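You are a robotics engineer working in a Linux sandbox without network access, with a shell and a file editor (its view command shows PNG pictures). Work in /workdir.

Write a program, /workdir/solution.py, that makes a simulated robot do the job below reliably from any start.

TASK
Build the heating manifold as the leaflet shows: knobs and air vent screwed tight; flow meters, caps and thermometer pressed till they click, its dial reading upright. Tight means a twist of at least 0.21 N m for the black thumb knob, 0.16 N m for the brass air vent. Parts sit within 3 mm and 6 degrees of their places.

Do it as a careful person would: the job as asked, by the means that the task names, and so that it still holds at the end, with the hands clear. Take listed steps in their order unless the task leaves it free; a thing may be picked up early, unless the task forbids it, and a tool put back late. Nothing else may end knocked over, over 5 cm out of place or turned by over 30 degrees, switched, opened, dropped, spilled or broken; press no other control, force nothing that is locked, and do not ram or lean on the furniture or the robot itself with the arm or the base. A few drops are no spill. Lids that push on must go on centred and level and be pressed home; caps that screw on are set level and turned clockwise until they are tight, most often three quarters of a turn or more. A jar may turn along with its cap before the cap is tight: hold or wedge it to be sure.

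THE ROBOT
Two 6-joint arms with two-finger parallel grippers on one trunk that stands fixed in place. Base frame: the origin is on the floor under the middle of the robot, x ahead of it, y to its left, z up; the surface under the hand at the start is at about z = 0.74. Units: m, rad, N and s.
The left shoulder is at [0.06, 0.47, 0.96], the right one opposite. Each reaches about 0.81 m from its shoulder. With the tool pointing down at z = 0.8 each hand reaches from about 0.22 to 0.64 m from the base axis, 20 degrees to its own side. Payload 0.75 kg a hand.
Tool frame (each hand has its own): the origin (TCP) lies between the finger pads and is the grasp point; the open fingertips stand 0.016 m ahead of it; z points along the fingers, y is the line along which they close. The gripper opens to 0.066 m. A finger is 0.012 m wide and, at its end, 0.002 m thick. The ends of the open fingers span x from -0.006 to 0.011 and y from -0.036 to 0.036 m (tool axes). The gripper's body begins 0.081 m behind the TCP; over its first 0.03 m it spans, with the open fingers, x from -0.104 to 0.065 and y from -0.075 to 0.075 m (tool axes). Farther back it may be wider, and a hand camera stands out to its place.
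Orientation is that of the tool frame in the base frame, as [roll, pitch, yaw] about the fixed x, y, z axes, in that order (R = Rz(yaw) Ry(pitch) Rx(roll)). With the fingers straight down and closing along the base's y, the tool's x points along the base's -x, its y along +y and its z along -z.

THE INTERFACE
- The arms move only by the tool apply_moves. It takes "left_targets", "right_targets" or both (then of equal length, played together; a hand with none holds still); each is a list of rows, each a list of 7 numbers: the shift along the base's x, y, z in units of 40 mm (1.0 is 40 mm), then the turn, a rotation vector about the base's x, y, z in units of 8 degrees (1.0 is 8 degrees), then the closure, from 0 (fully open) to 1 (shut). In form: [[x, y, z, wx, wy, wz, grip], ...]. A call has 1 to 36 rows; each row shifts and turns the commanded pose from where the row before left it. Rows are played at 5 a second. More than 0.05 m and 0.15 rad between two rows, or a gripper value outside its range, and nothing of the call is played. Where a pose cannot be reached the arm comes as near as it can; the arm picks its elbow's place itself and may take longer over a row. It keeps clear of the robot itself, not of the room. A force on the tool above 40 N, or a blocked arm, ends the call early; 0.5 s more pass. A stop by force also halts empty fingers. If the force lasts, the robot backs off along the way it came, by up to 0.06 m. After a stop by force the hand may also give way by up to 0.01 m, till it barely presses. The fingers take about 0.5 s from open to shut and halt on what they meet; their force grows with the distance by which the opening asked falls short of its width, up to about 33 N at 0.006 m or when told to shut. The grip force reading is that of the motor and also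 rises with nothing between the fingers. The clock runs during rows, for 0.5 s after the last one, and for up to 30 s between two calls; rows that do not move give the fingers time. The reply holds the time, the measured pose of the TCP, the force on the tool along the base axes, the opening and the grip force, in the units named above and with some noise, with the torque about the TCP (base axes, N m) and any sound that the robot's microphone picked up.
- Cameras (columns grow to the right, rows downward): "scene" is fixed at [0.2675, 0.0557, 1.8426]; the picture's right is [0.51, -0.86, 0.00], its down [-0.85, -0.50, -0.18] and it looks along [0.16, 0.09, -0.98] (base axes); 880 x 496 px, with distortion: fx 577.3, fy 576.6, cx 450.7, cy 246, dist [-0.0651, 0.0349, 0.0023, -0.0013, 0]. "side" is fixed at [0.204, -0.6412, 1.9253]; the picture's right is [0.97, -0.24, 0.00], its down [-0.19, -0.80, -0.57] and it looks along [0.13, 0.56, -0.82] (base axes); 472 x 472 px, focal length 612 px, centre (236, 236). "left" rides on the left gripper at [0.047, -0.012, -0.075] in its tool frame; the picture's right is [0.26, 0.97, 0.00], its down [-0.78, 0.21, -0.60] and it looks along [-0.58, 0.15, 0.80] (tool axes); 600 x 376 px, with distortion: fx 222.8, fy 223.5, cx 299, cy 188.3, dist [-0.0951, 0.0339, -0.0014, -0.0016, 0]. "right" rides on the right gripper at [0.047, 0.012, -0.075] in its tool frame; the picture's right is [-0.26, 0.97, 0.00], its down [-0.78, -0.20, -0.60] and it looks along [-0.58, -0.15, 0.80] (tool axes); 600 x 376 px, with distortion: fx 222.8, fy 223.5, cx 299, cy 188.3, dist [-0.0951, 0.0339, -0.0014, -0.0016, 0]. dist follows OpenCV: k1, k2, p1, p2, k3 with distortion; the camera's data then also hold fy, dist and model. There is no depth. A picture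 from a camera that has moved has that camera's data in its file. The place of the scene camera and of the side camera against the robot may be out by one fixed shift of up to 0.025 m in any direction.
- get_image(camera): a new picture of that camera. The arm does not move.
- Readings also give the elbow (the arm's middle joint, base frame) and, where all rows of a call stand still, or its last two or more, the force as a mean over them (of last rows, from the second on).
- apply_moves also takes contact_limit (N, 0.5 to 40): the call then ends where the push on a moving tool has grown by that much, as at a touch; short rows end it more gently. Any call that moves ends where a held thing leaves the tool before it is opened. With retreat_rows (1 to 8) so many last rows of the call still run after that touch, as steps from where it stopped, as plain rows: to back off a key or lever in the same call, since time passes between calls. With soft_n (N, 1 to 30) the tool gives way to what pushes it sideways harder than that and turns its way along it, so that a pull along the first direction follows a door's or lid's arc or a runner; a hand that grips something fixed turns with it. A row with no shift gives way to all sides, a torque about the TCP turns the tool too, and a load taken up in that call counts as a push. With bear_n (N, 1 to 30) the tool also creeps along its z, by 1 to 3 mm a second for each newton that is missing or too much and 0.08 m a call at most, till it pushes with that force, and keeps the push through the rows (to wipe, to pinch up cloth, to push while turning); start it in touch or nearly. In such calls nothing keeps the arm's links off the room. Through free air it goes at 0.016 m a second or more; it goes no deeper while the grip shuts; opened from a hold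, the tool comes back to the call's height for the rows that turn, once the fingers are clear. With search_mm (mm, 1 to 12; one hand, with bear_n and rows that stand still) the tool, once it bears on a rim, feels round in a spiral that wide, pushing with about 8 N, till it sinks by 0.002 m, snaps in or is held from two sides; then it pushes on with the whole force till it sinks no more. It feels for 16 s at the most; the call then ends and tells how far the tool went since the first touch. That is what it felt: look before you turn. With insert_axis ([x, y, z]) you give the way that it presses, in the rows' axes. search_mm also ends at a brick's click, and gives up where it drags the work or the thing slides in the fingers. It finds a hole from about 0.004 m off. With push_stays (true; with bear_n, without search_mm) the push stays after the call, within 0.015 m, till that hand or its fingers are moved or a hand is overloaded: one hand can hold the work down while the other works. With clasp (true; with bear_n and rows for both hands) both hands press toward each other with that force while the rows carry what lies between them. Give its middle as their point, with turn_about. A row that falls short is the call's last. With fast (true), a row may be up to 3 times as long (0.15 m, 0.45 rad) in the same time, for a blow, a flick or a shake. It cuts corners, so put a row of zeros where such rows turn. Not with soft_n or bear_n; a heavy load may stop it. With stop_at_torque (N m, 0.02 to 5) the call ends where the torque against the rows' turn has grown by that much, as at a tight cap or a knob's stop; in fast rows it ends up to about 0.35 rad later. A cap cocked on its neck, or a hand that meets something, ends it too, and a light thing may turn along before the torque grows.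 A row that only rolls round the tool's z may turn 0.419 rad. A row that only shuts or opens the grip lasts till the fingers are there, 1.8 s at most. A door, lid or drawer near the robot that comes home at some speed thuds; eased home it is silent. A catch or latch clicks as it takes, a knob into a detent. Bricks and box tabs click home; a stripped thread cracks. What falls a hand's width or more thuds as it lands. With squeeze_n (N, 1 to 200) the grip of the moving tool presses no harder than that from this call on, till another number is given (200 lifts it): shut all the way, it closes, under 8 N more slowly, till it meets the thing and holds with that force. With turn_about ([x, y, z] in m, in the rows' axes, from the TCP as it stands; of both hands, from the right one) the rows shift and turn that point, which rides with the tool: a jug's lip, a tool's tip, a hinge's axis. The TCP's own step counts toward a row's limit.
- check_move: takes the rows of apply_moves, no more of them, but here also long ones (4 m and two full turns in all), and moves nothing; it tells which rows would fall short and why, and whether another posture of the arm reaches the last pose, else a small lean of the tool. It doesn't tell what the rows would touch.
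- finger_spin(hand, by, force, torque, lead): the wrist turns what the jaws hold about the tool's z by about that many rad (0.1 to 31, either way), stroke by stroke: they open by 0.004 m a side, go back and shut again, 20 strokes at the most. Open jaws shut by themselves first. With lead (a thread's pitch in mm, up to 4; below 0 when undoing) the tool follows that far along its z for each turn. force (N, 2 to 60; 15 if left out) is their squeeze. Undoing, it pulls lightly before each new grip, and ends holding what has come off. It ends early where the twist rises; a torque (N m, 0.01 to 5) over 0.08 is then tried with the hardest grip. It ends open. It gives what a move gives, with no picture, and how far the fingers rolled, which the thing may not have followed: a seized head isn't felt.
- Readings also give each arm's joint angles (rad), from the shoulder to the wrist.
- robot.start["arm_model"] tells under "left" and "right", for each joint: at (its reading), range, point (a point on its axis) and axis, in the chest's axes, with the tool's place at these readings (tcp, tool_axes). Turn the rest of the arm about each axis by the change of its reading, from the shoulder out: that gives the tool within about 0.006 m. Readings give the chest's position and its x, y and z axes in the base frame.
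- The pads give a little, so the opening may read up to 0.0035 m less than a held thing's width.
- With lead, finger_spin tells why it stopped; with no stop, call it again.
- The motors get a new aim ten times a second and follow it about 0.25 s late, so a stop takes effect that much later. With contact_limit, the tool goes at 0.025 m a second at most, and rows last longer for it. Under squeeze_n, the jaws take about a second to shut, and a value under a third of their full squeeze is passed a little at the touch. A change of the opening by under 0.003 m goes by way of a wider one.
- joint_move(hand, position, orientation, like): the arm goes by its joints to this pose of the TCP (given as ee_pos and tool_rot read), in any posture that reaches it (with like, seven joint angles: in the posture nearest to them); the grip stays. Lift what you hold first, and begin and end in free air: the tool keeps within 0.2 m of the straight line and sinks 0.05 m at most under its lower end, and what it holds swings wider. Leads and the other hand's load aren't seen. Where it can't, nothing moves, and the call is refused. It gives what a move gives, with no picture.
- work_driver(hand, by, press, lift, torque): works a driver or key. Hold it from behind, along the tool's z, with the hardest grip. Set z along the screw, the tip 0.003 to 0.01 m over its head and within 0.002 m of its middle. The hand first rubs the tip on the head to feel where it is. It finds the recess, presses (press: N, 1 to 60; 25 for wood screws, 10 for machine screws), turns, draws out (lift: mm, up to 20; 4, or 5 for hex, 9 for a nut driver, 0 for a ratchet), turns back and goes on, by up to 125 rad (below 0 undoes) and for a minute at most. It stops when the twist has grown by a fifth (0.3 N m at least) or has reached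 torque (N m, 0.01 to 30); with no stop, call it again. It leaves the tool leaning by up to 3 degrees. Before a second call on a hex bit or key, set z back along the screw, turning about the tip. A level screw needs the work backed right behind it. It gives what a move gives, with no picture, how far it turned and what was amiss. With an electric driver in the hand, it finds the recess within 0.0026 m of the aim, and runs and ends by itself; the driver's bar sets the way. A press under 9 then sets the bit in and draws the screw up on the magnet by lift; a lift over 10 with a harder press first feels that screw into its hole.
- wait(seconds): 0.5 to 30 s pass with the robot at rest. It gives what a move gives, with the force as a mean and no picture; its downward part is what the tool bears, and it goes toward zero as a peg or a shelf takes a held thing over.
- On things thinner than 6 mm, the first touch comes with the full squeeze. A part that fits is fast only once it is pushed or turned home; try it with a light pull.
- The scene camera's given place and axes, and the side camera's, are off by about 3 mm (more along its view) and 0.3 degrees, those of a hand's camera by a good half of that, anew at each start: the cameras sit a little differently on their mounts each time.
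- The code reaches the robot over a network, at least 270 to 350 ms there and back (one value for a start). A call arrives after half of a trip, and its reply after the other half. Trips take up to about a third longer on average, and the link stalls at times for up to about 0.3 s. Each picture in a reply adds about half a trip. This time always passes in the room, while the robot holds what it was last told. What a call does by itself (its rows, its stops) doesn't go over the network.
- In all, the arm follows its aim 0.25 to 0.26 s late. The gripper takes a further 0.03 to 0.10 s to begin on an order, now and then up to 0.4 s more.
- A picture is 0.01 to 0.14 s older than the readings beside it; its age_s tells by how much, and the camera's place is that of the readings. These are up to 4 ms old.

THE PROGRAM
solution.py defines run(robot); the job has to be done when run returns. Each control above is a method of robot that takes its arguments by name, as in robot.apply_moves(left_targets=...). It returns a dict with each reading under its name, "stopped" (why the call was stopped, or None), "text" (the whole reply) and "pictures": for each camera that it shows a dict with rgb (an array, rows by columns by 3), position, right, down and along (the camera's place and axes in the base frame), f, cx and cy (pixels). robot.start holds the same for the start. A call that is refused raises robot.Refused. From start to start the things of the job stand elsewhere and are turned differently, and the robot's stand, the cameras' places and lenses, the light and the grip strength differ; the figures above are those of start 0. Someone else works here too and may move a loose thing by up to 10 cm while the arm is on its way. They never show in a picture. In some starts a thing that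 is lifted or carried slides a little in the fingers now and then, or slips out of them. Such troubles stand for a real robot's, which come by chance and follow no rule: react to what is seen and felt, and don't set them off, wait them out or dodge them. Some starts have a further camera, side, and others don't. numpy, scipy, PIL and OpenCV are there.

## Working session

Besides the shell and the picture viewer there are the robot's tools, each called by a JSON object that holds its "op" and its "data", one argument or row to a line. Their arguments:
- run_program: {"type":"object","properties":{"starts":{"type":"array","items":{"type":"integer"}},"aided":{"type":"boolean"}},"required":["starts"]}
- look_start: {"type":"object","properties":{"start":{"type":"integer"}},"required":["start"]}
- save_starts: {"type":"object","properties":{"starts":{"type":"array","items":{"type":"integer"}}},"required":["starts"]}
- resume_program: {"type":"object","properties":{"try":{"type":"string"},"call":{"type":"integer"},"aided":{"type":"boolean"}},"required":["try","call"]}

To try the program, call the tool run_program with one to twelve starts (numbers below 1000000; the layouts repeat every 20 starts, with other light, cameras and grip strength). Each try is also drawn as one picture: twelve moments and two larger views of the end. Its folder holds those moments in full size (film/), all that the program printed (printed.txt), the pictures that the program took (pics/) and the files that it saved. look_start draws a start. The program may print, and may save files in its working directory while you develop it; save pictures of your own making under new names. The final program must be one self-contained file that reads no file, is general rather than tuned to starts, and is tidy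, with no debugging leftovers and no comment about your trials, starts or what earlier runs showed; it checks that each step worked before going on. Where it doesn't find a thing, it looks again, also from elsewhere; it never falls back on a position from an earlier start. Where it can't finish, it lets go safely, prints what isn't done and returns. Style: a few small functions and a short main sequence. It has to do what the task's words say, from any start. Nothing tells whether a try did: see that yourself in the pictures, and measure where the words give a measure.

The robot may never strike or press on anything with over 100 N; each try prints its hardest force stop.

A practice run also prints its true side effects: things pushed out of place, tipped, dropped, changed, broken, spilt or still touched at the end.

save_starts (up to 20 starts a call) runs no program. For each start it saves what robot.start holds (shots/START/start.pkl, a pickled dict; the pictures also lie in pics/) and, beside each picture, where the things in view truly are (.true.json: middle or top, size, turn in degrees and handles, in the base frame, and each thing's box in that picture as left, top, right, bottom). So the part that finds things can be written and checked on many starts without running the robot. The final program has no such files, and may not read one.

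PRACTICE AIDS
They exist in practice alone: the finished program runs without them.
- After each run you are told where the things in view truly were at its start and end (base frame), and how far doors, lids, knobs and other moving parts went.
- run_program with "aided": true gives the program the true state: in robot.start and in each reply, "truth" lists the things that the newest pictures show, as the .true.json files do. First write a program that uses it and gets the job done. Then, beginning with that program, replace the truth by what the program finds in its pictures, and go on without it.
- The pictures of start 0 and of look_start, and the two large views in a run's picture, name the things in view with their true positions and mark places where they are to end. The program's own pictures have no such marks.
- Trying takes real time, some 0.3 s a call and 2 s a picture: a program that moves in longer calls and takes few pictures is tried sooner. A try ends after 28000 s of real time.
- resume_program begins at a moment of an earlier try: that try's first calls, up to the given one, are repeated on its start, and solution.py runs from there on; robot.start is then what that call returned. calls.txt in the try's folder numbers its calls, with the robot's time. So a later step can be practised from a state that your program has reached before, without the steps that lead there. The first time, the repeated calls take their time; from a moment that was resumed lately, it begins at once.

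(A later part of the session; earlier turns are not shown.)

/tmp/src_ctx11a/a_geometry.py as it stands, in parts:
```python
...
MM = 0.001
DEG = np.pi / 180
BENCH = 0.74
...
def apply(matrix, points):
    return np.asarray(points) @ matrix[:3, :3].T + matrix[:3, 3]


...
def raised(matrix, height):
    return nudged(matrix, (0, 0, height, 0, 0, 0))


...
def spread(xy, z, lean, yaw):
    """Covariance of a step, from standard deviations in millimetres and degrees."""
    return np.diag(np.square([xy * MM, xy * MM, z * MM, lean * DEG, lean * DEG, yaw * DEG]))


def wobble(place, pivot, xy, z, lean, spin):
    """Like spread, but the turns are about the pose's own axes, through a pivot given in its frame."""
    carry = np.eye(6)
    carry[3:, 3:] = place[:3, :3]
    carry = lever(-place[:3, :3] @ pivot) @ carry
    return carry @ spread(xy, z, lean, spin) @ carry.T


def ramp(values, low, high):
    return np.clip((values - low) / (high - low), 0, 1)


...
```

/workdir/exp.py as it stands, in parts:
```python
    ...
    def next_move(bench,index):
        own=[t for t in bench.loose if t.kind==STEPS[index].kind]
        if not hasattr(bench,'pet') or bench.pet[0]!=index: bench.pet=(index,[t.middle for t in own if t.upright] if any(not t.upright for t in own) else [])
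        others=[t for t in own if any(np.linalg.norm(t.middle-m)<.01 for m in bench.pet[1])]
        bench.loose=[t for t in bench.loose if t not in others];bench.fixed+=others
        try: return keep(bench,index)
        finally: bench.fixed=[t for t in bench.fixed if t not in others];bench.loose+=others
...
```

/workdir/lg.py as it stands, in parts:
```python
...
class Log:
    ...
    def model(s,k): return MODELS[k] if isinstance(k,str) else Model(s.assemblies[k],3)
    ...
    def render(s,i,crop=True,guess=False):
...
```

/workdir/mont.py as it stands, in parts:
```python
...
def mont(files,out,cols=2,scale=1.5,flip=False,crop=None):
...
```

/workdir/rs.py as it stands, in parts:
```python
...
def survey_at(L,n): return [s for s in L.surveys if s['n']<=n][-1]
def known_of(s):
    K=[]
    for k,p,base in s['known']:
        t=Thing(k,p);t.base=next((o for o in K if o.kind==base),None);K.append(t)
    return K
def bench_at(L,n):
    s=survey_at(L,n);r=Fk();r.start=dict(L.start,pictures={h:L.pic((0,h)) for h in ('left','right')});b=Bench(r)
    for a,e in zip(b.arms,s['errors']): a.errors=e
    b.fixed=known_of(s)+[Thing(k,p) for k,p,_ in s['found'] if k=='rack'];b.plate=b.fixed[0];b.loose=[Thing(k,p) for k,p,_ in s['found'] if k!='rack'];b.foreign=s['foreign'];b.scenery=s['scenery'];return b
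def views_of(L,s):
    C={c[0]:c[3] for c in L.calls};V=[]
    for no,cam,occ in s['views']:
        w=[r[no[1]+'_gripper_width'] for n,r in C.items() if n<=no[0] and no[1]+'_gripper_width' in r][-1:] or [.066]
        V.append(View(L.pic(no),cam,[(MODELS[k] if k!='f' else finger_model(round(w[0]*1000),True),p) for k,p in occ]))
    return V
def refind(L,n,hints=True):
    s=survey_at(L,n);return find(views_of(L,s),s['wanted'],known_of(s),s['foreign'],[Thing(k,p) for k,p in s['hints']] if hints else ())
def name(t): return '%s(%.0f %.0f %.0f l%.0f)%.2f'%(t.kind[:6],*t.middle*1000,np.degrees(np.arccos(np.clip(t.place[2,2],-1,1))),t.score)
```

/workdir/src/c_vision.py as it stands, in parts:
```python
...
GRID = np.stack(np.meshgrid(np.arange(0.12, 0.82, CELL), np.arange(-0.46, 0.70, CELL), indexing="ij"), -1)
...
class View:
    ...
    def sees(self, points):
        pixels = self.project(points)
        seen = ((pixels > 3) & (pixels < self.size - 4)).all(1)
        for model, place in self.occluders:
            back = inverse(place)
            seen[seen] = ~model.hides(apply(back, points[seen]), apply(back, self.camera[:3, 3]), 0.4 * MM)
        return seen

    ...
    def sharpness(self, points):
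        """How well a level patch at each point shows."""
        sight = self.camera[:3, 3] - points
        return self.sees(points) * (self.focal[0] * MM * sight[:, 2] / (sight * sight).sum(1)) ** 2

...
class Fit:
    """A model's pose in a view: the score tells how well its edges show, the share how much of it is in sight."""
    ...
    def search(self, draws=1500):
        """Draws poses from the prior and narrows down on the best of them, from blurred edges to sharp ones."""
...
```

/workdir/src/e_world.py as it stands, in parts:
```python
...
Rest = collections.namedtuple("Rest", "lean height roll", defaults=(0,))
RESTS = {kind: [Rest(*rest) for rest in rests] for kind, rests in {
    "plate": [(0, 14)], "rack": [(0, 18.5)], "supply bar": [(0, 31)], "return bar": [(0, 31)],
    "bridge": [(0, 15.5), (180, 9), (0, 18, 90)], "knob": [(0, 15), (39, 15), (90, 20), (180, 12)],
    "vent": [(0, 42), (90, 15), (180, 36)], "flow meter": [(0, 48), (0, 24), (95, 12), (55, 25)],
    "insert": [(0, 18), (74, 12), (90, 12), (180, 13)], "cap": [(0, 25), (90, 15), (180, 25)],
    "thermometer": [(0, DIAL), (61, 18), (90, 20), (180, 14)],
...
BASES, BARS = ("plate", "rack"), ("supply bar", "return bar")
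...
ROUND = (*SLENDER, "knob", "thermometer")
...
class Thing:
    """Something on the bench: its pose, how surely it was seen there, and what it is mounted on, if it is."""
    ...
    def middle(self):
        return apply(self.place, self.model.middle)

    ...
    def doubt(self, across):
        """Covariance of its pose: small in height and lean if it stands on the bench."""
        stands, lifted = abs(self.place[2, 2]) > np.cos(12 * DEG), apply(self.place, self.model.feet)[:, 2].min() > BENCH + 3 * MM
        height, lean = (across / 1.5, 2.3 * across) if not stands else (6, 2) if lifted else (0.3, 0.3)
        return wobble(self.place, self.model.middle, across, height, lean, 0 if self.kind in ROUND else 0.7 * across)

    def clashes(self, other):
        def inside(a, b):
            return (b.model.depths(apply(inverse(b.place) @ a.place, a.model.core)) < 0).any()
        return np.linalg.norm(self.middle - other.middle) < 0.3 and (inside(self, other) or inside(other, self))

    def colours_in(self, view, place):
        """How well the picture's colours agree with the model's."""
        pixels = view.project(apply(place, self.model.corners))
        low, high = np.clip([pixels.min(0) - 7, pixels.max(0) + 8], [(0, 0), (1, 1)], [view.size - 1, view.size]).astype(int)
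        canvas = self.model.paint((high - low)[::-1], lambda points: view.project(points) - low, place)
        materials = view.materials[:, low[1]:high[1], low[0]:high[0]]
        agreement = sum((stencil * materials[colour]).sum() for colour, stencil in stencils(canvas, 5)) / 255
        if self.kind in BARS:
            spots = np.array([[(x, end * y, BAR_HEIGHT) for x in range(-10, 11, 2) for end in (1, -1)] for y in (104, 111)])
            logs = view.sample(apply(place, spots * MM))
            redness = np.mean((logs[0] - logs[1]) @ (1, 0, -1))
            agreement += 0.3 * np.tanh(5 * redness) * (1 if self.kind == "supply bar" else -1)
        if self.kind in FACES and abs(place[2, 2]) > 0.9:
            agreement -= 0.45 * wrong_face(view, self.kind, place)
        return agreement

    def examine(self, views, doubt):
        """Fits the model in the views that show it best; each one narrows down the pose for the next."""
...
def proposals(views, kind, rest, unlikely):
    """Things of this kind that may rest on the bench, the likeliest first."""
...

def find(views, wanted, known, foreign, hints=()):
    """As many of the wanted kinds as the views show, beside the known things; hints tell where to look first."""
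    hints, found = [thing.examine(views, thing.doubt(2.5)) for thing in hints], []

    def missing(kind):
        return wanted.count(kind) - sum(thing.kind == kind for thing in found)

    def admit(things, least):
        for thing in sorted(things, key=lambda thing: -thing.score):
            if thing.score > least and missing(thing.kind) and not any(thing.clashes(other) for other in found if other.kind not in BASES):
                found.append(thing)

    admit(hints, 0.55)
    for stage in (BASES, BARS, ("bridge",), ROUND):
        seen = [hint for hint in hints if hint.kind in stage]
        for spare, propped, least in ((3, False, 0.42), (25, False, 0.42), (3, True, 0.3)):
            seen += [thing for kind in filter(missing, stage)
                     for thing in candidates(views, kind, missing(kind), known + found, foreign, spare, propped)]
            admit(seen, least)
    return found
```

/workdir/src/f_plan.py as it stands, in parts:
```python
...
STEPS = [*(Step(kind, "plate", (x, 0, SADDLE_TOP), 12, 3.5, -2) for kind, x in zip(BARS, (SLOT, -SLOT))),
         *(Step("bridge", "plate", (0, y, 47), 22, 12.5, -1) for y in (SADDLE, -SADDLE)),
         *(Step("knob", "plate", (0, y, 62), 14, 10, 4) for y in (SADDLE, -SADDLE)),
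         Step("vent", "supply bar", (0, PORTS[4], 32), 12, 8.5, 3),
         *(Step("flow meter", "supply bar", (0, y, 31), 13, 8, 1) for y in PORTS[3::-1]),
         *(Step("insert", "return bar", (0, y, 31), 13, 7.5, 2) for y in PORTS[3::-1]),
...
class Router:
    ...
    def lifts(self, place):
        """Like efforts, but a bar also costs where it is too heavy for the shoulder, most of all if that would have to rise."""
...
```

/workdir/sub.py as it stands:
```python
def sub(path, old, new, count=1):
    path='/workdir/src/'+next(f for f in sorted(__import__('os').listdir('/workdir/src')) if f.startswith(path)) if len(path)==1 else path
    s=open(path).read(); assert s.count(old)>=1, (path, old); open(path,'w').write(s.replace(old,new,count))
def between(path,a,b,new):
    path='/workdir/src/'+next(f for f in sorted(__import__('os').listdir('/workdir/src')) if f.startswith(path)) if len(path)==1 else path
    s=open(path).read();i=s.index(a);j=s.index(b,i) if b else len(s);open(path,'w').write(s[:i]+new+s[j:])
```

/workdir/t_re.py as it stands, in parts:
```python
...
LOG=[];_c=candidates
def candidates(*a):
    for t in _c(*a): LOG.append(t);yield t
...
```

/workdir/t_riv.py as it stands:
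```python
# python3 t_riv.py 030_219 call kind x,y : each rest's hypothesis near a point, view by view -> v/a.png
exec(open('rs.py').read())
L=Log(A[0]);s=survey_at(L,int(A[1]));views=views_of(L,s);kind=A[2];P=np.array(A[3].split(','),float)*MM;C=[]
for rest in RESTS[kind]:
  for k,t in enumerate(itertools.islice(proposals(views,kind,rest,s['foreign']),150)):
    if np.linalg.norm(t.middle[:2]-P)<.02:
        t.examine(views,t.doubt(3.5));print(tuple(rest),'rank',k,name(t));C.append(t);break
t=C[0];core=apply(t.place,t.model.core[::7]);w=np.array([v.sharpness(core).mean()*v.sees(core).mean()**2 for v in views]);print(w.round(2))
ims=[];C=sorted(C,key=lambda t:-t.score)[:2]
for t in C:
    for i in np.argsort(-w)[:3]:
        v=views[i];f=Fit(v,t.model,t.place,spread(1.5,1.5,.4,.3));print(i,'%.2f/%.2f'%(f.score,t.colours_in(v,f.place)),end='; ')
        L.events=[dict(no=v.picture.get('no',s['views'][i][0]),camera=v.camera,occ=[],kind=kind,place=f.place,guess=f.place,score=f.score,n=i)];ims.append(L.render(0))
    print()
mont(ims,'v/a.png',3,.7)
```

View /workdir/v/a.png

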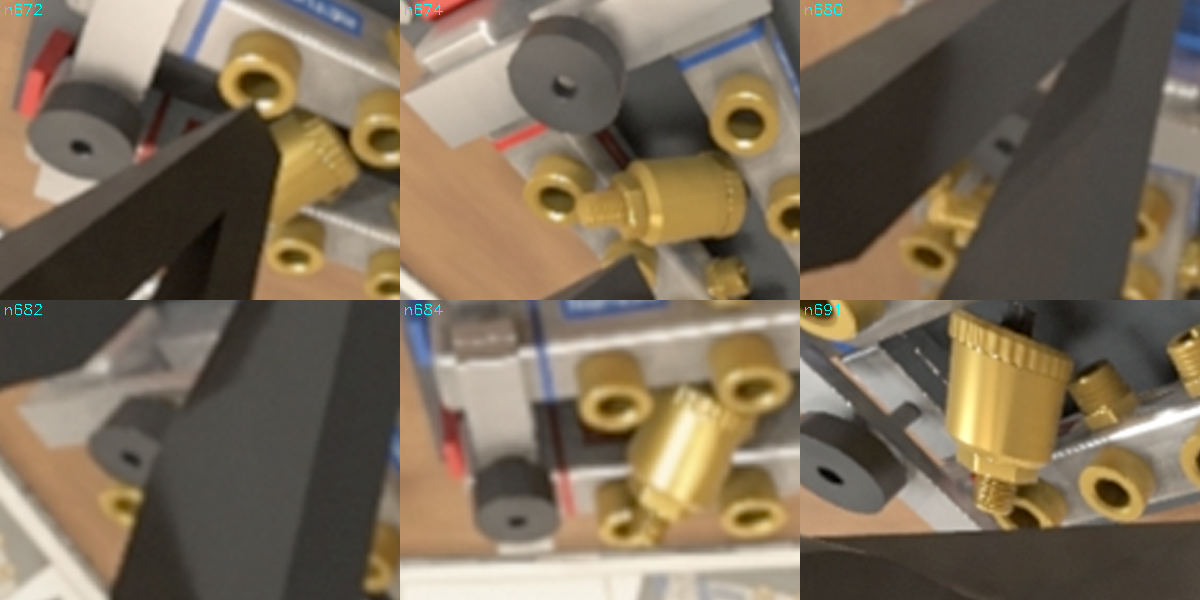

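```bash
cd /workdir && cat src/c_vision.py; sed -n 85,195p src/a_geometry.py
```

```text
# ---------------------------------------------------------------- pictures and edge fitting

# For each colour: how its outline shows in log red, green and blue (inside minus outside), and
# how much a mere step in brightness counts.
CONTRAST = np.array([(-0.7, 0, 0.7), (1.1, -1.1, 0), (0.3, 1.2, -1.5), (-1.3, 0, 1.3), (-0.6, 0.4, 1.0),
                     (-1.0, -0.4, 0.7), (0.8, 0.8, -0.6)])
SHADING = np.array([0.15, 0.15, 0.25, 0.8, 0.3, 0.3, 0.3])

CELL = 2 * MM
GRID = np.stack(np.meshgrid(np.arange(0.12, 0.82, CELL), np.arange(-0.46, 0.70, CELL), indexing="ij"), -1)


def level(height):
    """Every fifth of the grid's points, at so many millimetres above the bench."""
    return np.insert(GRID[2::5, 2::5], 2, BENCH + height * MM, axis=2)


class View:
    """A picture with its lens and the believed pose of its camera."""

    def __init__(self, picture, camera, occluders=()):
        self.picture, self.camera, self.occluders = picture, camera, list(occluders)
        self.focal = np.array([picture["f"], picture.get("fy", picture["f"])])
        self.centre = np.array([picture["cx"], picture["cy"]])
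        self.distortion = np.array(picture.get("dist", np.zeros(5)), float)
        self.size = np.array(picture["rgb"].shape[1::-1])
        self.logs = np.log(picture["rgb"].astype(np.float32) + 14)

    def project(self, points):
        local = apply(inverse(self.camera), points)
        flat = np.clip(local[..., :2] / np.maximum(local[..., 2:], 1e-3), -3, 3)
        x, y = flat[..., 0], flat[..., 1]
        k1, k2, p1, p2, k3 = self.distortion
        r2 = x * x + y * y
        scale = 1 + r2 * (k1 + r2 * (k2 + r2 * k3))
        bent = np.stack([x * scale + 2 * p1 * x * y + p2 * (r2 + 2 * x * x),
                         y * scale + 2 * p2 * x * y + p1 * (r2 + 2 * y * y)], -1)
        return self.centre + self.focal * bent

    def sees(self, points):
        pixels = self.project(points)
        seen = ((pixels > 3) & (pixels < self.size - 4)).all(1)
        for model, place in self.occluders:
            back = inverse(place)
            seen[seen] = ~model.hides(apply(back, points[seen]), apply(back, self.camera[:3, 3]), 0.4 * MM)
        return seen

    def sample(self, points):
        """The logarithms of red, green and blue at a table of points."""
        return cv2.remap(self.logs, np.float32(self.project(points)), None, cv2.INTER_LINEAR)

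    def sharpness(self, points):
        """How well a level patch at each point shows."""
        sight = self.camera[:3, 3] - points
        return self.sees(points) * (self.focal[0] * MM * sight[:, 2] / (sight * sight).sum(1)) ** 2

    def materials(self):
        """How much, up to 255, each pixel looks like each of the colours, judged against the bench's brown."""
        points = level(0).reshape(-1, 3)
        column, row = self.project(points[self.sees(points)]).astype(int).T
        samples = self.logs[row, column]
        warmth = samples[:, 0] - samples[:, 2]
        bench = np.median(samples[warmth >= np.median(warmth)], axis=0)
        red, green, blue = cv2.split(self.logs - bench)
        cold, light = blue - red, (red + green + blue) / 3
        is_blue = ramp(cold, 0.58, 0.82) * ramp(-red, -0.35, -0.15)
        pale, bright = ramp(cold, 0.12, 0.3) * (1 - is_blue), ramp(light, 0.05, 0.35)
        return np.uint8(255 * np.array([
            is_blue, ramp(red - 1.3 * green + 0.3 * blue, 0.12, 0.28), ramp(1.8 * green - 0.8 * red - blue, 0.1, 0.24),
            pale * (0.7 + 0.3 * bright), pale * (0.3 + 0.7 * bright), pale * (1 - 0.6 * bright),
            ramp(light, 0.1, 0.3) * ramp(-cold, -0.1, 0.02)]))

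    def slopes(self, low, high, mixes, blur):
        """Gradients (x + iy) of mixes of the colours within a window, scaled to the height of a step."""
        smooth = cv2.GaussianBlur(self.logs[low[1]:high[1], low[0]:high[0]], (0, 0), blur)
        mixed = [cv2.transform(smooth, mix[None] * 1.25 * np.hypot(blur, 0.9)) for mix in mixes]
        return np.array([cv2.merge([cv2.Sobel(one, -1, dx, 1 - dx, ksize=1) for dx in (1, 0)]) for one in mixed]).view(np.complex64)


class Outline:
    """The edge points of a posed model that a view can see, and how they move with the pose."""

    def __init__(self, view, model, place, most=500):
        eye = apply(inverse(place), view.camera[:3, 3])
        sight = eye - model.points
        front_a, front_b = (sight * model.face_a).sum(1) > 0, (sight * model.face_b).sum(1) > 0
        index = np.flatnonzero((front_a != front_b) | (front_a & model.sharp))
        points = apply(place, model.points[index])
        pixels = view.project(points)
        along = view.project(points + model.spans[index] @ place[:3, :3].T) - pixels
        framed = ((pixels > 3) & (pixels < view.size - 4)).all(1)
        length = np.linalg.norm(along, axis=1) * framed
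        self.stride = max(1.5, length.sum() / (2 * most))
        pick = np.flatnonzero(np.diff(np.floor(np.cumsum(length) / self.stride), prepend=0) > 0)
        pick = pick[~model.hides(model.points[index[pick]], eye)]
        seen = view.sees(points[pick])
        self.share = framed.mean() * seen.sum() / max(len(seen), 1)
        pick = pick[seen]
        self.index, points, along = index[pick], points[pick], unit(along[pick])
        self.pixels = view.project(points)
        shifts = np.stack([view.project(points + 1e-5 * axis) - self.pixels for axis in np.eye(3)], -1) / 1e-5
        self.motion = np.concatenate([shifts, np.cross((points - place[:3, 3])[:, None], shifts)], -1)
        outward = np.cross(model.spans[self.index], sight[self.index])
        outward *= np.sign((outward * (model.face_a + model.face_b)[self.index]).sum(1))[:, None]
        normals = along[:, ::-1] * (1, -1)
        self.normals = normals * np.sign(np.einsum("ni,nij,nj->n", normals, shifts, outward @ place[:3, :3].T))[:, None]
        self.colour = model.colour[self.index]
        self.rim = (front_a != front_b)[self.index]
        self.weight = np.where(self.rim, 1.0, 0.4)

    def strength(self, view, steps, blur):
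        """For each step of the pose, how much the picture looks like the outline's edges there."""
        motion, steps = np.float32(self.motion), np.float32(steps)
        column, row = (np.int32(np.clip(steps @ motion[:, k].T + np.float32(self.pixels[:, k] + 0.5), 0, int(view.size[k]) - 1))
                       for k in (0, 1))
        low = np.maximum(np.array([column.min(), row.min()]) - 3 * blur, 0)
        colours, channel = np.unique(self.colour, return_inverse=True)
        slopes = view.slopes(low, np.array([column.max(), row.max()]) + 3 * blur, [np.full(3, 1 / 3), *CONTRAST[colours]], blur)
        cell, across = (row - int(low[1])) * slopes.shape[2] + column - int(low[0]), np.complex64(self.normals @ (1, -1j))
        shade = np.abs((slopes.take(cell) * across).real) * np.float32(np.where(self.rim, SHADING[self.colour], 1))
        colour = np.maximum(-(slopes.take(cell + np.int32(channel + 1) * slopes[0].size) * across).real, 0) * self.rim
        return np.tanh(1.5 * (colour + shade)) @ np.float32(self.weight / self.weight.sum())

    def profiles(self, view, offsets):
        """Edge strength, interpolated, at these distances along each point's normal."""
        grid = (self.pixels[:, None] + offsets[:, None] * self.normals[:, None]).astype(np.float32)
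        rise = np.gradient(cv2.remap(view.logs, grid, None, cv2.INTER_CUBIC, borderMode=cv2.BORDER_REPLICATE), offsets, axis=1)
        rise = cv2.GaussianBlur(rise, (9, 1), 2)
        colour = np.maximum(-np.einsum("nsc,nc->ns", rise, CONTRAST[self.colour]), 0)
        shade = np.abs(rise.mean(2))
        return 3 * np.where(self.rim[:, None], colour + SHADING[self.colour, None] * shade, shade)

    def offsets(self, view, reach):
        """For each point, the distance to the likeliest edge near it and that edge's weight."""
        steps = np.arange(-2 * reach - 1.5, 2 * reach + 1.6, 0.25)
        profile = self.profiles(view, steps)
        peaks = (profile >= np.roll(profile, 1, 1)) & (profile > np.roll(profile, -1, 1))
        peaks[:, [0, -1]] = False
        merit = peaks * np.tanh(1.5 * profile) * np.exp(-0.5 * (steps / reach) ** 2)
        best = np.clip(merit.argmax(1), 1, len(steps) - 2)
        before, at, after = (profile[np.arange(len(best)), best + k] for k in (-1, 0, 1))
        fine = np.clip(0.5 * (after - before) / np.maximum(2 * at - before - after, 1e-6), -0.5, 0.5)
        return steps[best] + 0.25 * fine, merit.max(1) * self.weight


class Fit:
    """A model's pose in a view: the score tells how well its edges show, the share how much of it is in sight."""

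    def __init__(self, view, model, guess, prior):
        self.view, self.model, self.guess = view, model, guess
        self.place, self.prior = guess, prior + 1e-10 * np.eye(6)
        self.score, self.share, self.information = 0.0, 0.0, np.zeros((6, 6))
        if self.search():
            self.polish()

    def search(self, draws=1500):
        """Draws poses from the prior and narrows down on the best of them, from blurred edges to sharp ones."""
        random = np.random.default_rng(0)
        root, stiffness = np.linalg.cholesky(self.prior), np.linalg.inv(self.prior)
        steps, centre = None, np.zeros(6)
        for _ in range(8):
            outline = Outline(self.view, self.model, nudged(self.guess, centre), 110)
            if len(outline.index) < 12:
                return False
            moves = outline.motion.reshape(-1, 6) / np.sqrt(len(outline.index))
            if steps is None:
                width = np.linalg.norm(moves @ root)
                blur = 4 if width > 14 else 2 if width > 5 else 1
                steps = 1.3 * random.standard_normal((draws * (4 if width > 14 else 1), 6)) @ root.T
                steps[0] = 0
            else:
                cloud = np.linalg.inv(np.linalg.cholesky(stiffness + moves.T @ moves * 6 / blur ** 2))
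                steps = np.vstack([steps, np.repeat(steps, 15, 0) + random.standard_normal((15 * len(steps), 6)) @ cloud])
            merit = outline.strength(self.view, steps - centre, blur) - 0.002 * (steps @ stiffness * steps).sum(1)
            steps = steps[np.argsort(-merit)[:30]]
            settled = np.linalg.norm(moves @ (steps[0] - centre)) < blur
            centre = steps[0]
            if settled and blur == 1:
                break
            blur = max(1, blur // 2) if settled else blur
        self.place = nudged(self.guess, centre)
        return True

    def polish(self):
        """Gauss-Newton steps on the distances to the nearest edges."""
        stiffness = np.linalg.inv(self.prior)
        for reach in (1.8, 1.3, 1.0, 0.8, 0.8):
            outline = Outline(self.view, self.model, self.place)
            if len(outline.index) < 12:
                return
            offsets, weights = outline.offsets(self.view, reach)
            slopes = np.einsum("ni,nij->nj", outline.normals, outline.motion)
            weighted = slopes.T * weights * min(1.0, outline.stride / 8) / 0.5 ** 2
            self.information = weighted @ slopes
            pull = weighted @ offsets - stiffness @ difference(self.place, self.guess)
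            self.place = nudged(self.place, np.linalg.solve(self.information + stiffness, pull))
        self.score = weights.sum() / outline.weight.sum()
        self.share = outline.share
    return np.diag(np.square([xy * MM, xy * MM, z * MM, lean * DEG, lean * DEG, yaw * DEG]))


def wobble(place, pivot, xy, z, lean, spin):
    """Like spread, but the turns are about the pose's own axes, through a pivot given in its frame."""
    carry = np.eye(6)
    carry[3:, 3:] = place[:3, :3]
    carry = lever(-place[:3, :3] @ pivot) @ carry
    return carry @ spread(xy, z, lean, spin) @ carry.T


def ramp(values, low, high):
    return np.clip((values - low) / (high - low), 0, 1)


# ---------------------------------------------------------------- solid models

BLUE, RED, BRASS, GREY, WHITE, DARK, WOOD, NOTHING = range(8)


def block(colour, x, y, z):
    (x0, x1), (y0, y1), (z0, z1) = sorted(x), sorted(y), sorted(z)
    ring = [(x0, y0), (x1, y0), (x1, y1), (x0, y1)]
    return colour, np.c_[ring, [z0] * 4], np.c_[ring, [z1] * 4]


def wedge(colour, lower, upper):
    """A solid between two level rectangles, each (x range, y range, z)."""
    return (colour, *(block(colour, x, y, (z, z))[1] for x, y, z in (lower, upper)))


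def drum(colour, radius, z, at=(0, 0), sides=20, top_radius=None):
    angles = np.arange(sides) * 2 * np.pi / sides
    ring = np.c_[np.cos(angles), np.sin(angles)]
    return (colour, np.c_[at + ring * radius, [z[0]] * sides],
            np.c_[at + ring * (top_radius or radius), [z[1]] * sides])


def bore(radius, z, at=(0, 0)):
    """The dark mouth of a hole."""
    return drum(DARK, radius, (z, z + 0.1), at, 20 if radius > 4 else 12)


def moved(solid, position=(0, 0, 0), turn=(0, 0, 0)):
    colour, lower, upper = solid
    return colour, apply(pose(position, turn), lower), apply(pose(position, turn), upper)


def fill(canvas, pixels, value):
    cv2.fillConvexPoly(canvas, cv2.convexHull((pixels * 16).astype(np.int32)), value, shift=4)


class Model:
    """Convex prisms, each (colour, lower ring, upper ring), with points sampled along their edges."""

    def __init__(self, solids, spacing=2.0):
        self.solids = solids
        planes, samples, self.first_plane = [], [], []
        for index, (colour, lower, upper) in enumerate(solids):
            sides = unit(np.cross(np.roll(lower, -1, 0) - lower, upper - lower))
            bottom = -unit(np.cross(lower, np.roll(lower, -1, 0)).sum(0))
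            top = unit(np.cross(upper, np.roll(upper, -1, 0)).sum(0))
            self.first_plane.append(len(planes))
            planes += [np.r_[n, -n @ p * MM] for n, p in zip([*sides, bottom, top], [*lower, lower[0], upper[0]])]
            for i in range(len(lower)):
                for a, b, faces, sharp in ((lower[i - 1], lower[i], (bottom, sides[i - 1]), True),
                                           (upper[i - 1], upper[i], (top, sides[i - 1]), True),
                                           (lower[i], upper[i], (sides[i - 1], sides[i]), len(lower) < 8)):
                    count = int(np.linalg.norm(b - a) / spacing + 0.877) or 1
                    samples += [np.r_[(a + (b - a) * (k + 0.5) / count) * MM, (b - a) / count * MM, *faces,
                                      sharp, colour, index] for k in range(count)]
        self.planes = np.array(planes, np.float32)
        samples = np.array(samples)
        colours = np.array([solid[0] for solid in solids])
        touching = (self.depths(samples[:, :3]) < 0.05 * MM) & (samples[:, 14:] != np.arange(len(solids)))
        samples = samples[~(touching & (samples[:, 13:14] == colours)).any(1)]
        self.points, self.spans, self.face_a, self.face_b = (samples[:, i:i + 3] for i in (0, 3, 6, 9))
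        self.sharp, self.colour = samples[:, 12] > 0, samples[:, 13].astype(int)
        self.corners = np.vstack([ring for solid in solids for ring in solid[1:]]) * MM
        self.feet = np.vstack([ring for solid in solids for ring in solid[1:] if np.ptp(ring, axis=0).max() > 8]) * MM
        self.middle = (self.corners.min(0) + self.corners.max(0)) / 2
        self.core = np.vstack([0.6 * ring + 0.2 * (solid[1] + solid[2]).mean(0) for solid in solids for ring in solid[1:]]) * MM

    def posed(self, place):
        """Each solid's colour and corners at this pose, the highest last."""
        solids = [(colour, apply(place, np.vstack(rings) * MM)) for colour, *rings in self.solids]
        return sorted(solids, key=lambda solid: solid[1][:, 2].max())

    def paint(self, shape, project, place, below=np.inf):
        """A picture of the colours of the solids that begin below this height."""
        canvas = np.full(shape, NOTHING, np.uint8)
        for colour, corners in self.posed(place):
            if corners[:, 2].min() < below:
                fill(canvas, project(corners), colour)
        return canvas

    def heights(self, points):
        return np.asarray(points, np.float32) @ self.planes[:, :3].T + self.planes[:, 3]

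    def depths(self, points):
        """About how far each point lies outside each solid."""
        return np.maximum.reduceat(self.heights(points), self.first_plane, axis=1)

    def hides(self, points, eye, margin=-0.3 * MM):
        """Which points cannot be seen from the eye."""
        start, end = self.heights(points) - margin, self.heights(eye) - margin
        with np.errstate(divide="ignore", invalid="ignore"):
            crossing = start / (start - end)
        enter = np.maximum.reduceat(np.where(start > 0, np.where(end > 0, 2, crossing), 0), self.first_plane, axis=1)
        leave = np.minimum.reduceat(np.where((start <= 0) & (end > 0), crossing, 1), self.first_plane, axis=1)
        return (enter < leave).any(1)
```

```bash
cd /workdir && cp -r src /tmp/src_ctx12a && cat sub.py && cat t_re.py && cat > /tmp/a.py <<'E'
exec(open('sub.py').read())
between('e','def candidates(','def find(','''def candidates(views, kind, count, known, foreign, spare):
    """The likeliest things of this kind that rest flat beside the known ones."""
    floor = np.max([thing.heights for thing in known if thing.kind in BASES] + [0 * GRID[..., 0]], axis=0)
    unlikely = np.any([thing.heights > 0 for thing in known if thing.kind != "rack"] + [foreign], axis=0)
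    for rest in RESTS[kind]:
        free = (thing for thing in proposals(views, kind, rest, unlikely) if not thing.clashes_with(known))
        for thing in itertools.islice(free, count + spare * (1 if rest.lean or rest.roll else 3)):
            cells, up = thing.heights > 0, thing.place[2, :3]
            thing.place = raised(thing.place, 0.6 * np.percentile(floor[cells], 50 if kind in ROUND else 90))
            thing.examine(views, thing.doubt(3.5))
            precarious = ramp(np.linalg.norm(thing.place[2, :3] - up), 15 * DEG, 40 * DEG)
            thing.score *= (1 - 0.3 * foreign[cells].mean()) * (1 if thing.upright else 0.93) * (1 - 0.2 * precarious)
            yield thing


def strays(views, kind, count, known, foreign):
    """The likeliest things of this kind that have tumbled onto the known ones or lean against something."""
    floor = np.max([thing.heights for thing in known], axis=0) / MM
    low, high = cv2.erode(floor, None, iterations=2), cv2.dilate(floor, None, iterations=12)
    attitudes = [(lean, 0) for lean in (0, 55, 90, 125, 180)] if kind in ROUND else [rest[::2] for rest in RESTS[kind]]
    for (lean, roll), height in itertools.product(attitudes, range(20, 90, 15)):
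        unlikely = foreign | (low > height - 5) | (high < height - 25)
        for thing in itertools.islice(proposals(views, kind, Rest(lean, height, roll), unlikely), count + 3):
            thing.place = raised(thing.place, BENCH + height * MM - thing.middle[2])
            thing.examine(views, wobble(thing.place, thing.model.middle, 4, 6, 12, 3 * (kind not in ROUND)))
            thing.score *= 0.75 * (1 - 0.3 * foreign[thing.heights > 0].mean())
            if not thing.clashes_with(known):
                yield thing


''')
sub('e','''    def colours_in(self''','''    def clashes_with(self, others):
        return any(self.clashes(other) for other in others if other.kind not in BASES)

    def colours_in(self''')
sub('e','''not any(thing.clashes(other) for other in found if other.kind not in BASES):''','''not thing.clashes_with(found):''')
sub('e','''        for spare, propped, least in ((3, False, 0.42), (25, False, 0.42), (3, True, 0.3)):
            seen += [thing for kind in filter(missing, stage)
                     for thing in candidates(views, kind, missing(kind), known + found, foreign, spare, propped)]
''','''        for search, options, least in ((candidates, [3], 0.42), (candidates, [25], 0.42), (strays, [], 0.3)):
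            seen += [thing for kind in filter(missing, stage)
                     for thing in search(views, kind, missing(kind), known + found, foreign, *options)]
''')
E
python3 - < /tmp/a.py; cat > t_stray.py <<'E'
# python3 t_stray.py RUN call kind : the best strays
exec(open('rs.py').read())
import time
L=Log(A[0]);s=survey_at(L,int(A[1]));views=views_of(L,s);kind=A[2];t0=time.process_time()
K=known_of(s)+[Thing(k,p) for k,p,_ in s['found'] if k!=kind or len(A)>3 and np.linalg.norm(p[:2,3]-np.array(A[3].split(','),float)*MM)>.04]
C=sorted(strays(views,kind,1,K,s['foreign']),key=lambda t:-t.score)
print(A,'cpu %.0f'%(time.process_time()-t0),len(C),' '.join(map(name,C[:7])))
E
python3 t_stray.py 030_233 704 vent & python3 t_stray.py 030_219 292 bridge 533,262; wait
```

```text
def sub(path, old, new, count=1):
    path='/workdir/src/'+next(f for f in sorted(__import__('os').listdir('/workdir/src')) if f.startswith(path)) if len(path)==1 else path
    s=open(path).read(); assert s.count(old)>=1, (path, old); open(path,'w').write(s.replace(old,new,count))
def between(path,a,b,new):
    path='/workdir/src/'+next(f for f in sorted(__import__('os').listdir('/workdir/src')) if f.startswith(path)) if len(path)==1 else path
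    s=open(path).read();i=s.index(a);j=s.index(b,i) if b else len(s);open(path,'w').write(s[:i]+new+s[j:])
# python3 t_re.py 026_160:1030 ... : re-run find on a logged survey; shows what is not upright and the rivals
exec(open('rs.py').read())
LOG=[];_c=candidates
def candidates(*a):
    for t in _c(*a): LOG.append(t);yield t
for a in A:
    run,n=a.split(':');L=Log(run);LOG.clear();t=time.time();s=survey_at(L,int(n.strip('f')));F=refind(L,int(n.strip('f')),'f' not in n);R=sorted([f for f in LOG if f not in F and f.score],key=lambda f:-f.score);M=[]
    for o in F:
        r=[f for f in R if f.kind!='rack' and o.kind!='rack' and f.clashes(o) and (f.kind!=o.kind or abs(f.place[2,2]-o.place[2,2])>.3)]
        if r: M.append((o.score-r[0].score,name(o)+' vs '+name(r[0])))
    print(a,'%d/%d %.0fs'%(len(F),len(s['wanted']),time.time()-t),'odd:',*[name(f) for f in F if not f.upright],'| rivals:',*[m[1] for m in sorted(M)[:3]],'| false:',*[name(f) for f in R if f.kind!='rack' and not any(f.clashes(o) for o in F if o.kind!='rack')][:2],flush=True)
['030_219', '292', 'bridge', '533,262'] cpu 21 53 bridge(532 263 802 l179)0.32 bridge(532 262 808 l11)0.27 bridge(740 -460 759 l74)0.27 bridge(517 168 806 l23)0.25 bridge(531 264 819 l150)0.24 bridge(545 127 807 l66)0.22 bridge(510 169 818 l13)0.21
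['030_233', '704', 'vent'] cpu 31 40 vent(521 -1 798 l119)0.35 vent(519 -4 804 l131)0.28 vent(518 -6 809 l133)0.28 vent(517 -9 817 l115)0.27 vent(441 -434 797 l111)0.25 vent(522 -1 802 l86)0.23 vent(518 4 804 l159)0.22
```

```bash
cd /workdir && cat >> t_stray.py <<'E'
ims=[]
for t in C[:5]:
    was=name(t);t.examine(views,t.doubt(2.5));print(was,'->',name(t),end='   ')
    core=apply(t.place,t.model.core[::7]);w=np.array([v.sharpness(core).mean()*v.sees(core).mean()**2 for v in views])
    for i in np.argsort(-w)[:4]:
        v=views[i];f=Fit(v,t.model,t.place,spread(1.5,1.5,.4,.3));print('%.2f:%.2f/%.2f'%(w[i],f.score,t.colours_in(v,f.place)),end='; ')
        if t is C[0] and len(ims)<3: L.events=[dict(no=s['views'][i][0],camera=v.camera,occ=[],kind=kind,place=f.place,guess=f.place,score=f.score,n=i)];ims.append(L.render(0))
    print()
mont(ims,'v/%s.png'%kind[0],3,.7)
E
python3 t_stray.py 030_233 704 vent > /tmp/o1 & python3 t_stray.py 030_219 292 bridge 533,262; wait; cat /tmp/o1; python3 -c "
import cv2,numpy as np
cv2.imwrite('v/a.png',np.vstack([cv2.imread('v/v.png'),cv2.imread('v/b.png')]))"
```

```text
['030_219', '292', 'bridge', '533,262'] cpu 21 53 bridge(532 263 802 l179)0.32 bridge(532 262 808 l11)0.27 bridge(740 -460 759 l74)0.27 bridge(517 168 806 l23)0.25 bridge(531 264 819 l150)0.24 bridge(545 127 807 l66)0.22 bridge(510 169 818 l13)0.21
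bridge(532 263 802 l179)0.32 -> bridge(532 263 802 l179)0.43   1.12:0.52/0.44; 0.17:0.58/0.56; 0.16:0.40/0.46; 0.16:0.51/0.61; 
bridge(532 262 808 l11)0.27 -> bridge(533 263 803 l9)0.36   0.88:0.49/0.45; 0.17:0.55/0.11; 0.16:0.30/0.48; 0.16:0.59/0.17; 
bridge(740 -460 759 l74)0.27 -> bridge(740 -460 759 l73)0.40   0.08:0.53/0.45; 0.05:0.47/0.54; 0.01:0.31/0.58; 0.01:0.31/0.50; 
bridge(517 168 806 l23)0.25 -> bridge(516 167 807 l18)0.28   1.00:0.50/0.37; 0.17:0.32/0.51; 0.13:0.36/-0.29; 0.10:0.37/-0.35; 
bridge(531 264 819 l150)0.24 -> bridge(531 264 817 l151)0.31   1.29:0.39/0.44; 0.24:0.22/0.36; 0.17:0.54/0.55; 0.17:0.47/0.29; 
['030_233', '704', 'vent'] cpu 31 40 vent(521 -1 798 l119)0.35 vent(519 -4 804 l131)0.28 vent(518 -6 809 l133)0.28 vent(517 -9 817 l115)0.27 vent(441 -434 797 l111)0.25 vent(522 -1 802 l86)0.23 vent(518 4 804 l159)0.22
vent(521 -1 798 l119)0.35 -> vent(521 -2 798 l121)0.48   0.57:0.48/0.71; 0.42:0.45/0.74; 0.27:0.58/0.67; 0.19:0.43/0.76; 
vent(519 -4 804 l131)0.28 -> vent(519 -4 804 l129)0.40   0.60:0.45/0.75; 0.45:0.39/0.64; 0.41:0.28/0.61; 0.27:0.51/0.77; 
vent(518 -6 809 l133)0.28 -> vent(517 -5 808 l132)0.38   0.66:0.28/0.56; 0.63:0.47/0.75; 0.40:0.20/0.38; 0.28:0.48/0.77; 
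vent(517 -9 817 l115)0.27 -> vent(517 -10 814 l127)0.35   0.66:0.45/0.70; 0.57:0.38/0.65; 0.38:0.16/0.10; 0.28:0.54/0.75; 
vent(441 -434 797 l111)0.25 -> vent(441 -434 797 l111)0.01   0.01:0.01/0.00; 0.00:0.37/0.49; 0.00:0.00/0.00; 0.00:0.00/0.00; 
```

View /workdir/v/a.png

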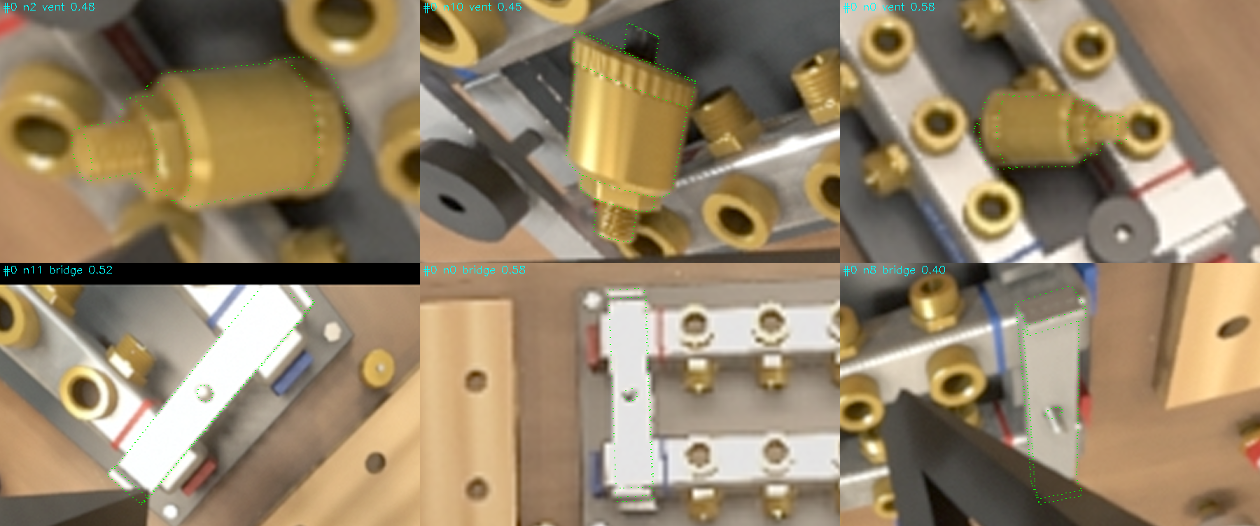

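```bash
cd /workdir && sed -i 's/thing.score \*= 0.75 \*/thing.score *= 0.8 */' src/e_world.py && (python3 t_stray.py 029_1022 228 thermometer 666,80 | head -3; python3 t_stray.py 026_171 877 knob | head -3 ) > /tmp/o1 2>&1 & cd /workdir; sleep 1; python3 t_stray.py 026_168 904 "flow meter" | head -3; wait; cat /tmp/o1;  python3 -c "
import cv2,numpy as np
cv2.imwrite('v/a.png',np.vstack([cv2.imread('v/%s.png'%k) for k in 'tkf']))"
```

```text
['026_168', '904', 'flow meter'] cpu 34 51 flow m(292 474 772 l1)0.47 flow m(292 406 774 l1)0.45 flow m(576 157 770 l0)0.42 flow m(462 -36 763 l100)0.35 flow m(464 -34 758 l106)0.34 flow m(462 -36 763 l101)0.34 flow m(461 -37 764 l98)0.34
flow m(292 474 772 l1)0.47 -> flow m(293 473 772 l1)0.58   0.56:0.55/0.76; 0.41:0.57/0.80; 0.26:0.55/0.73; 0.15:0.62/0.63; 
flow m(292 406 774 l1)0.45 -> flow m(292 406 772 l1)0.56   0.79:0.52/0.68; 0.61:0.56/0.71; 0.31:0.58/0.73; 0.17:0.63/0.63; 
['029_1022', '228', 'thermometer', '666,80'] cpu 16 70 thermo(668 81 752 l73)0.29 thermo(669 83 750 l59)0.28 thermo(243 46 787 l50)0.24 thermo(244 25 792 l27)0.24 thermo(250 -210 772 l69)0.24 thermo(269 -209 776 l85)0.23 thermo(269 -210 778 l86)0.23
thermo(668 81 752 l73)0.29 -> thermo(669 81 751 l72)0.34   0.28:0.30/0.54; 0.20:0.47/0.66; 0.15:0.45/0.47; 0.06:0.32/0.31; 
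thermo(669 83 750 l59)0.28 -> thermo(669 82 751 l59)0.44   0.28:0.41/0.56; 0.20:0.62/0.62; 0.15:0.51/0.54; 0.06:0.41/0.29; 
['026_171', '877', 'knob'] cpu 24 87 knob(489 -6 762 l178)0.30 knob(490 -7 768 l157)0.27 knob(491 -5 767 l153)0.27 knob(483 -22 779 l123)0.20 knob(473 -32 805 l52)0.20 knob(470 120 820 l55)0.20 knob(418 102 805 l164)0.19
knob(489 -6 762 l178)0.30 -> knob(488 -6 763 l178)0.39   0.57:0.50/0.55; 0.44:0.46/0.50; 0.25:0.47/0.10; 0.08:0.51/0.33; 
knob(490 -7 768 l157)0.27 -> knob(489 -7 766 l172)0.37   0.58:0.52/0.54; 0.44:0.45/0.51; 0.26:0.46/0.09; 0.08:0.53/0.30; 
```

View /workdir/v/a.png

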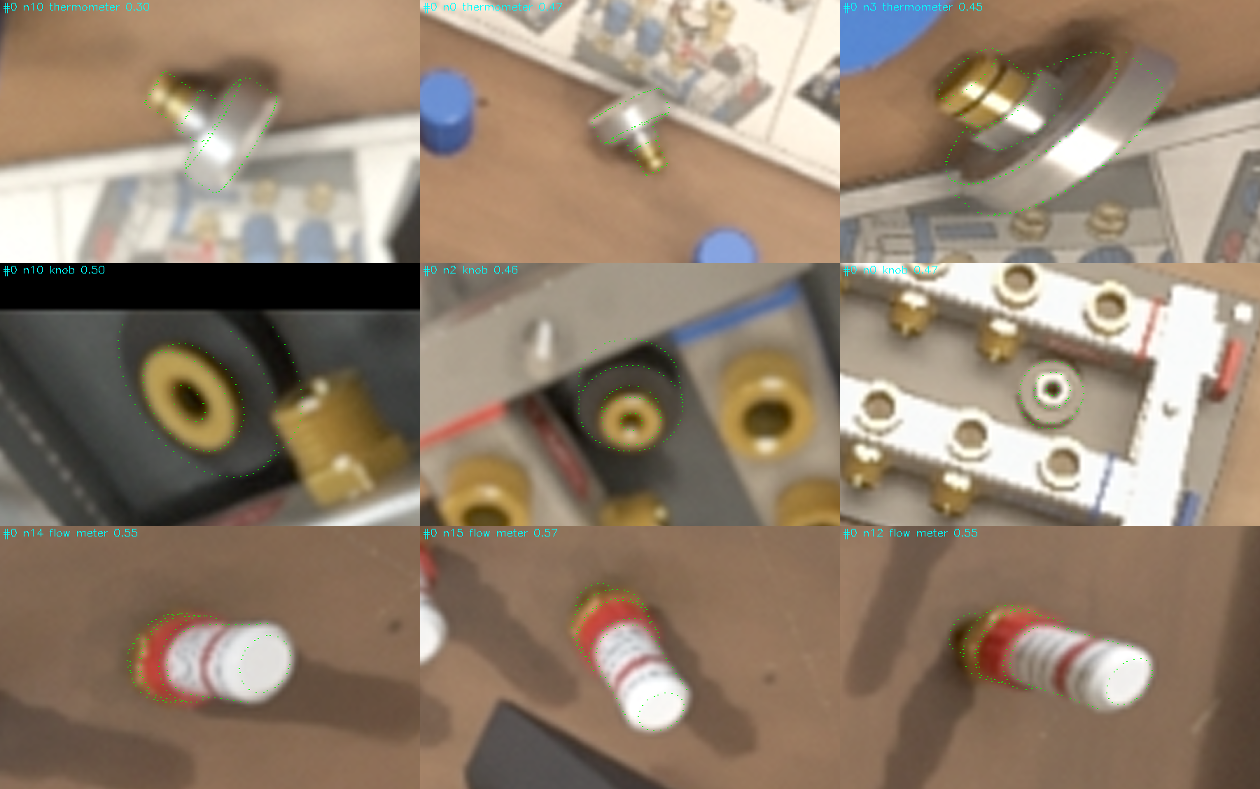

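```bash
cd /workdir && cat > /tmp/a.py <<'E'
exec(open('sub.py').read())
sub('e','''            thing.examine(views, wobble(thing.place, thing.model.middle, 4, 6, 12, 3 * (kind not in ROUND)))
''','''            if thing.examine(views, wobble(thing.place, thing.model.middle, 4, 6, 12, 3 * (kind not in ROUND))).score > 0.3:
                thing.examine(views, thing.doubt(2.5))
''')
sub('e','(strays, [], 0.3)','(strays, [], 0.28)')
E
python3 - < /tmp/a.py; cat > t_rec.py <<'E'
# python3 t_rec.py RUN:call ... : re-run find on a logged survey, then plan the next move
exec(open('rs.py').read())
for a in A:
    run,n=a.split(':');L=Log(run);n=int(n);t=time.process_time();s=survey_at(L,n);b=bench_at(L,n);F=refind(L,n);b.loose=[f for f in F if f.kind!='rack']
    print(a,'%d/%d %.0fs'%(len(F),len(s['wanted']),time.process_time()-t),*[name(f) for f in F if not f.upright or f.score<.42],end=' ')
    try:
        m=next_move(b,len(STEPS)-len([w for w in s['wanted'] if w!='rack']));T=m.thing.place@m.grip
        print('-> cost %.1f'%m.cost,name(m.thing),m.arm.name,'w',m.width,'tilt %.0f'%np.degrees(np.arccos(-T[2,2])),'direct',m.direct,'first %.1f'%m.router.lifts(m.thing.place).min())
    except Trouble as e: print('->',e)
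E
python3 t_rec.py 030_233:704 026_171:877 029_1022:228 > /tmp/o1 2>&1 & python3 t_rec.py 030_219:292 026_168:904 029_214:270; wait; cat /tmp/o1
```

```text
030_219:292 18/18 53s bridge(533 263 800 l2)0.37 -> cost 0.0 bridge(533 263 800 l2)0.37 left w 20 tilt 2 direct True first 0.0
026_168:904 13/13 57s flow m(462 -36 761 l100)0.42 -> cost 1.1 flow m(576 157 769 l0)0.53 left w 15 tilt 31 direct True first 0.3
029_214:270 21/21 37s knob(275 -263 749 l0)0.39 -> cost 0.9 supply(372 117 762 l0)0.63 left w 21 tilt 25 direct True first 0.1
030_233:704 14/14 52s vent(521 -2 798 l121)0.39 -> cost 10.7 vent(521 -2 798 l121)0.39 left w 28 tilt 32 direct False first 2.7
026_171:877 15/15 94s flow m(223 304 769 l0)0.32 knob(488 -6 763 l178)0.31 -> no way to take the knob
029_1022:228 20/20 58s knob(309 -277 755 l90)0.65 knob(427 -172 751 l177)0.64 insert(351 -155 750 l83)0.61 flow m(416 228 769 l0)0.40 flow m(359 205 769 l0)0.39 thermo(667 80 754 l72)0.37 -> cost 8.2 cap(620 18 758 l0)0.76 right w 28 tilt 44 direct False first 3.0
```

```bash
cd /workdir && cat > /tmp/a.py <<'E'
exec(open('sub.py').read())
sub('e','''    admit(hints, 0.55)
''','''    admit(hints, 0.55)
    for hint in hints:
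        hint.score *= 0.8
''')
E
python3 - < /tmp/a.py; python3 t_riv.py 030_1042 508 cap 343,114; cat t_plain.py | head -30
```

```text
(0, 25, 0) rank 3 cap(343 114 758 l0)0.56
(90, 15, 0) rank 3 cap(344 115 757 l103)0.39
(180, 25, 0) rank 3 cap(344 115 758 l180)0.58
[0.17 0.29 0.   0.   0.02 0.06 0.06 0.   0.54 0.21 0.   0.   0.   0.   0.   0.2  0.01]
8 0.66/0.47; 1 0.64/0.57; 9 0.71/0.45; 
8 0.70/0.50; 1 0.66/0.51; 9 0.62/0.45; 
exec(open('rs.py').read())
NAME={'bridge':'bridge','knob':'knob','cap':'cap'};TOP={'bridge':15,'knob':18.1,'cap':35.2};FLIP={'bridge':22,'knob':23.4,'cap':35.2};OUT=[]
def truth_tilt(L,n,kind,P):
    best=None
    for c in L.calls:
        if c[0]<=n:
            T=[t for t in c[3].get('truth',[]) if kind in t['name'] and np.linalg.norm(np.subtract(t['centre'],P)[:2])<.03]
            if T: best=T[0].get('tilt')
    return best
def crop(v,kind,place):
    h=62 if kind=='bridge' else 14;x,y=np.meshgrid(np.arange(-h,h+.1,1.),np.arange(-14,14.1,1))
    pts=apply(place,np.dstack([x,y,0*x+TOP[kind]])*MM);px=np.float32(v.project(pts))
    return dict(im=cv2.remap(v.logs,px,None,cv2.INTER_LINEAR),seen=v.sees(pts.reshape(-1,3)).reshape(x.shape),x=x,y=y)
def up(kind,p,z=None): return p if p[2,2]>0 else p@pose((0,0,(z or FLIP[kind])*MM),(np.pi,0,0))
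for run in A:
    L=Log(run);lines=open(L.folder+'/log.txt').read().split('\n');idx=[];import re
    for i,l in enumerate(lines):
        if ' approach ' in l and 'TROUBLE' not in l: idx+=list(map(int,re.findall(r'fit#(\d+)',' '.join(lines[i+1:i+5]))[:2]))
    for i in idx:
        e=L.events[i];k=e['kind']
        if k in NAME and e['score']>.26 and abs(e['place'][2,2])>.95:
            t=truth_tilt(L,e['n'],k,e['place'][:3,3])
            if t is not None and (t<15 or t>165):
                v=L.view(e);p=e['place'] if e['place'][2,2]>0 else Fit(v,MODELS[k],up(k,e['place']),spread(2,2,.5,.5)).place
                OUT.append(dict(crop(v,k,p),kind=k,run=run,n=e['n'],true=t>90,src='close'))
    done=[]
    for s in L.surveys:
        B=[(k,p) for k,p,sc in s['found'] if k in NAME and abs(p[2,2])>.95 and not any(np.linalg.norm(p[:3,3]-d)<.01 for d in done)]
        if not B: continue
        views=views_of(L,s)
```

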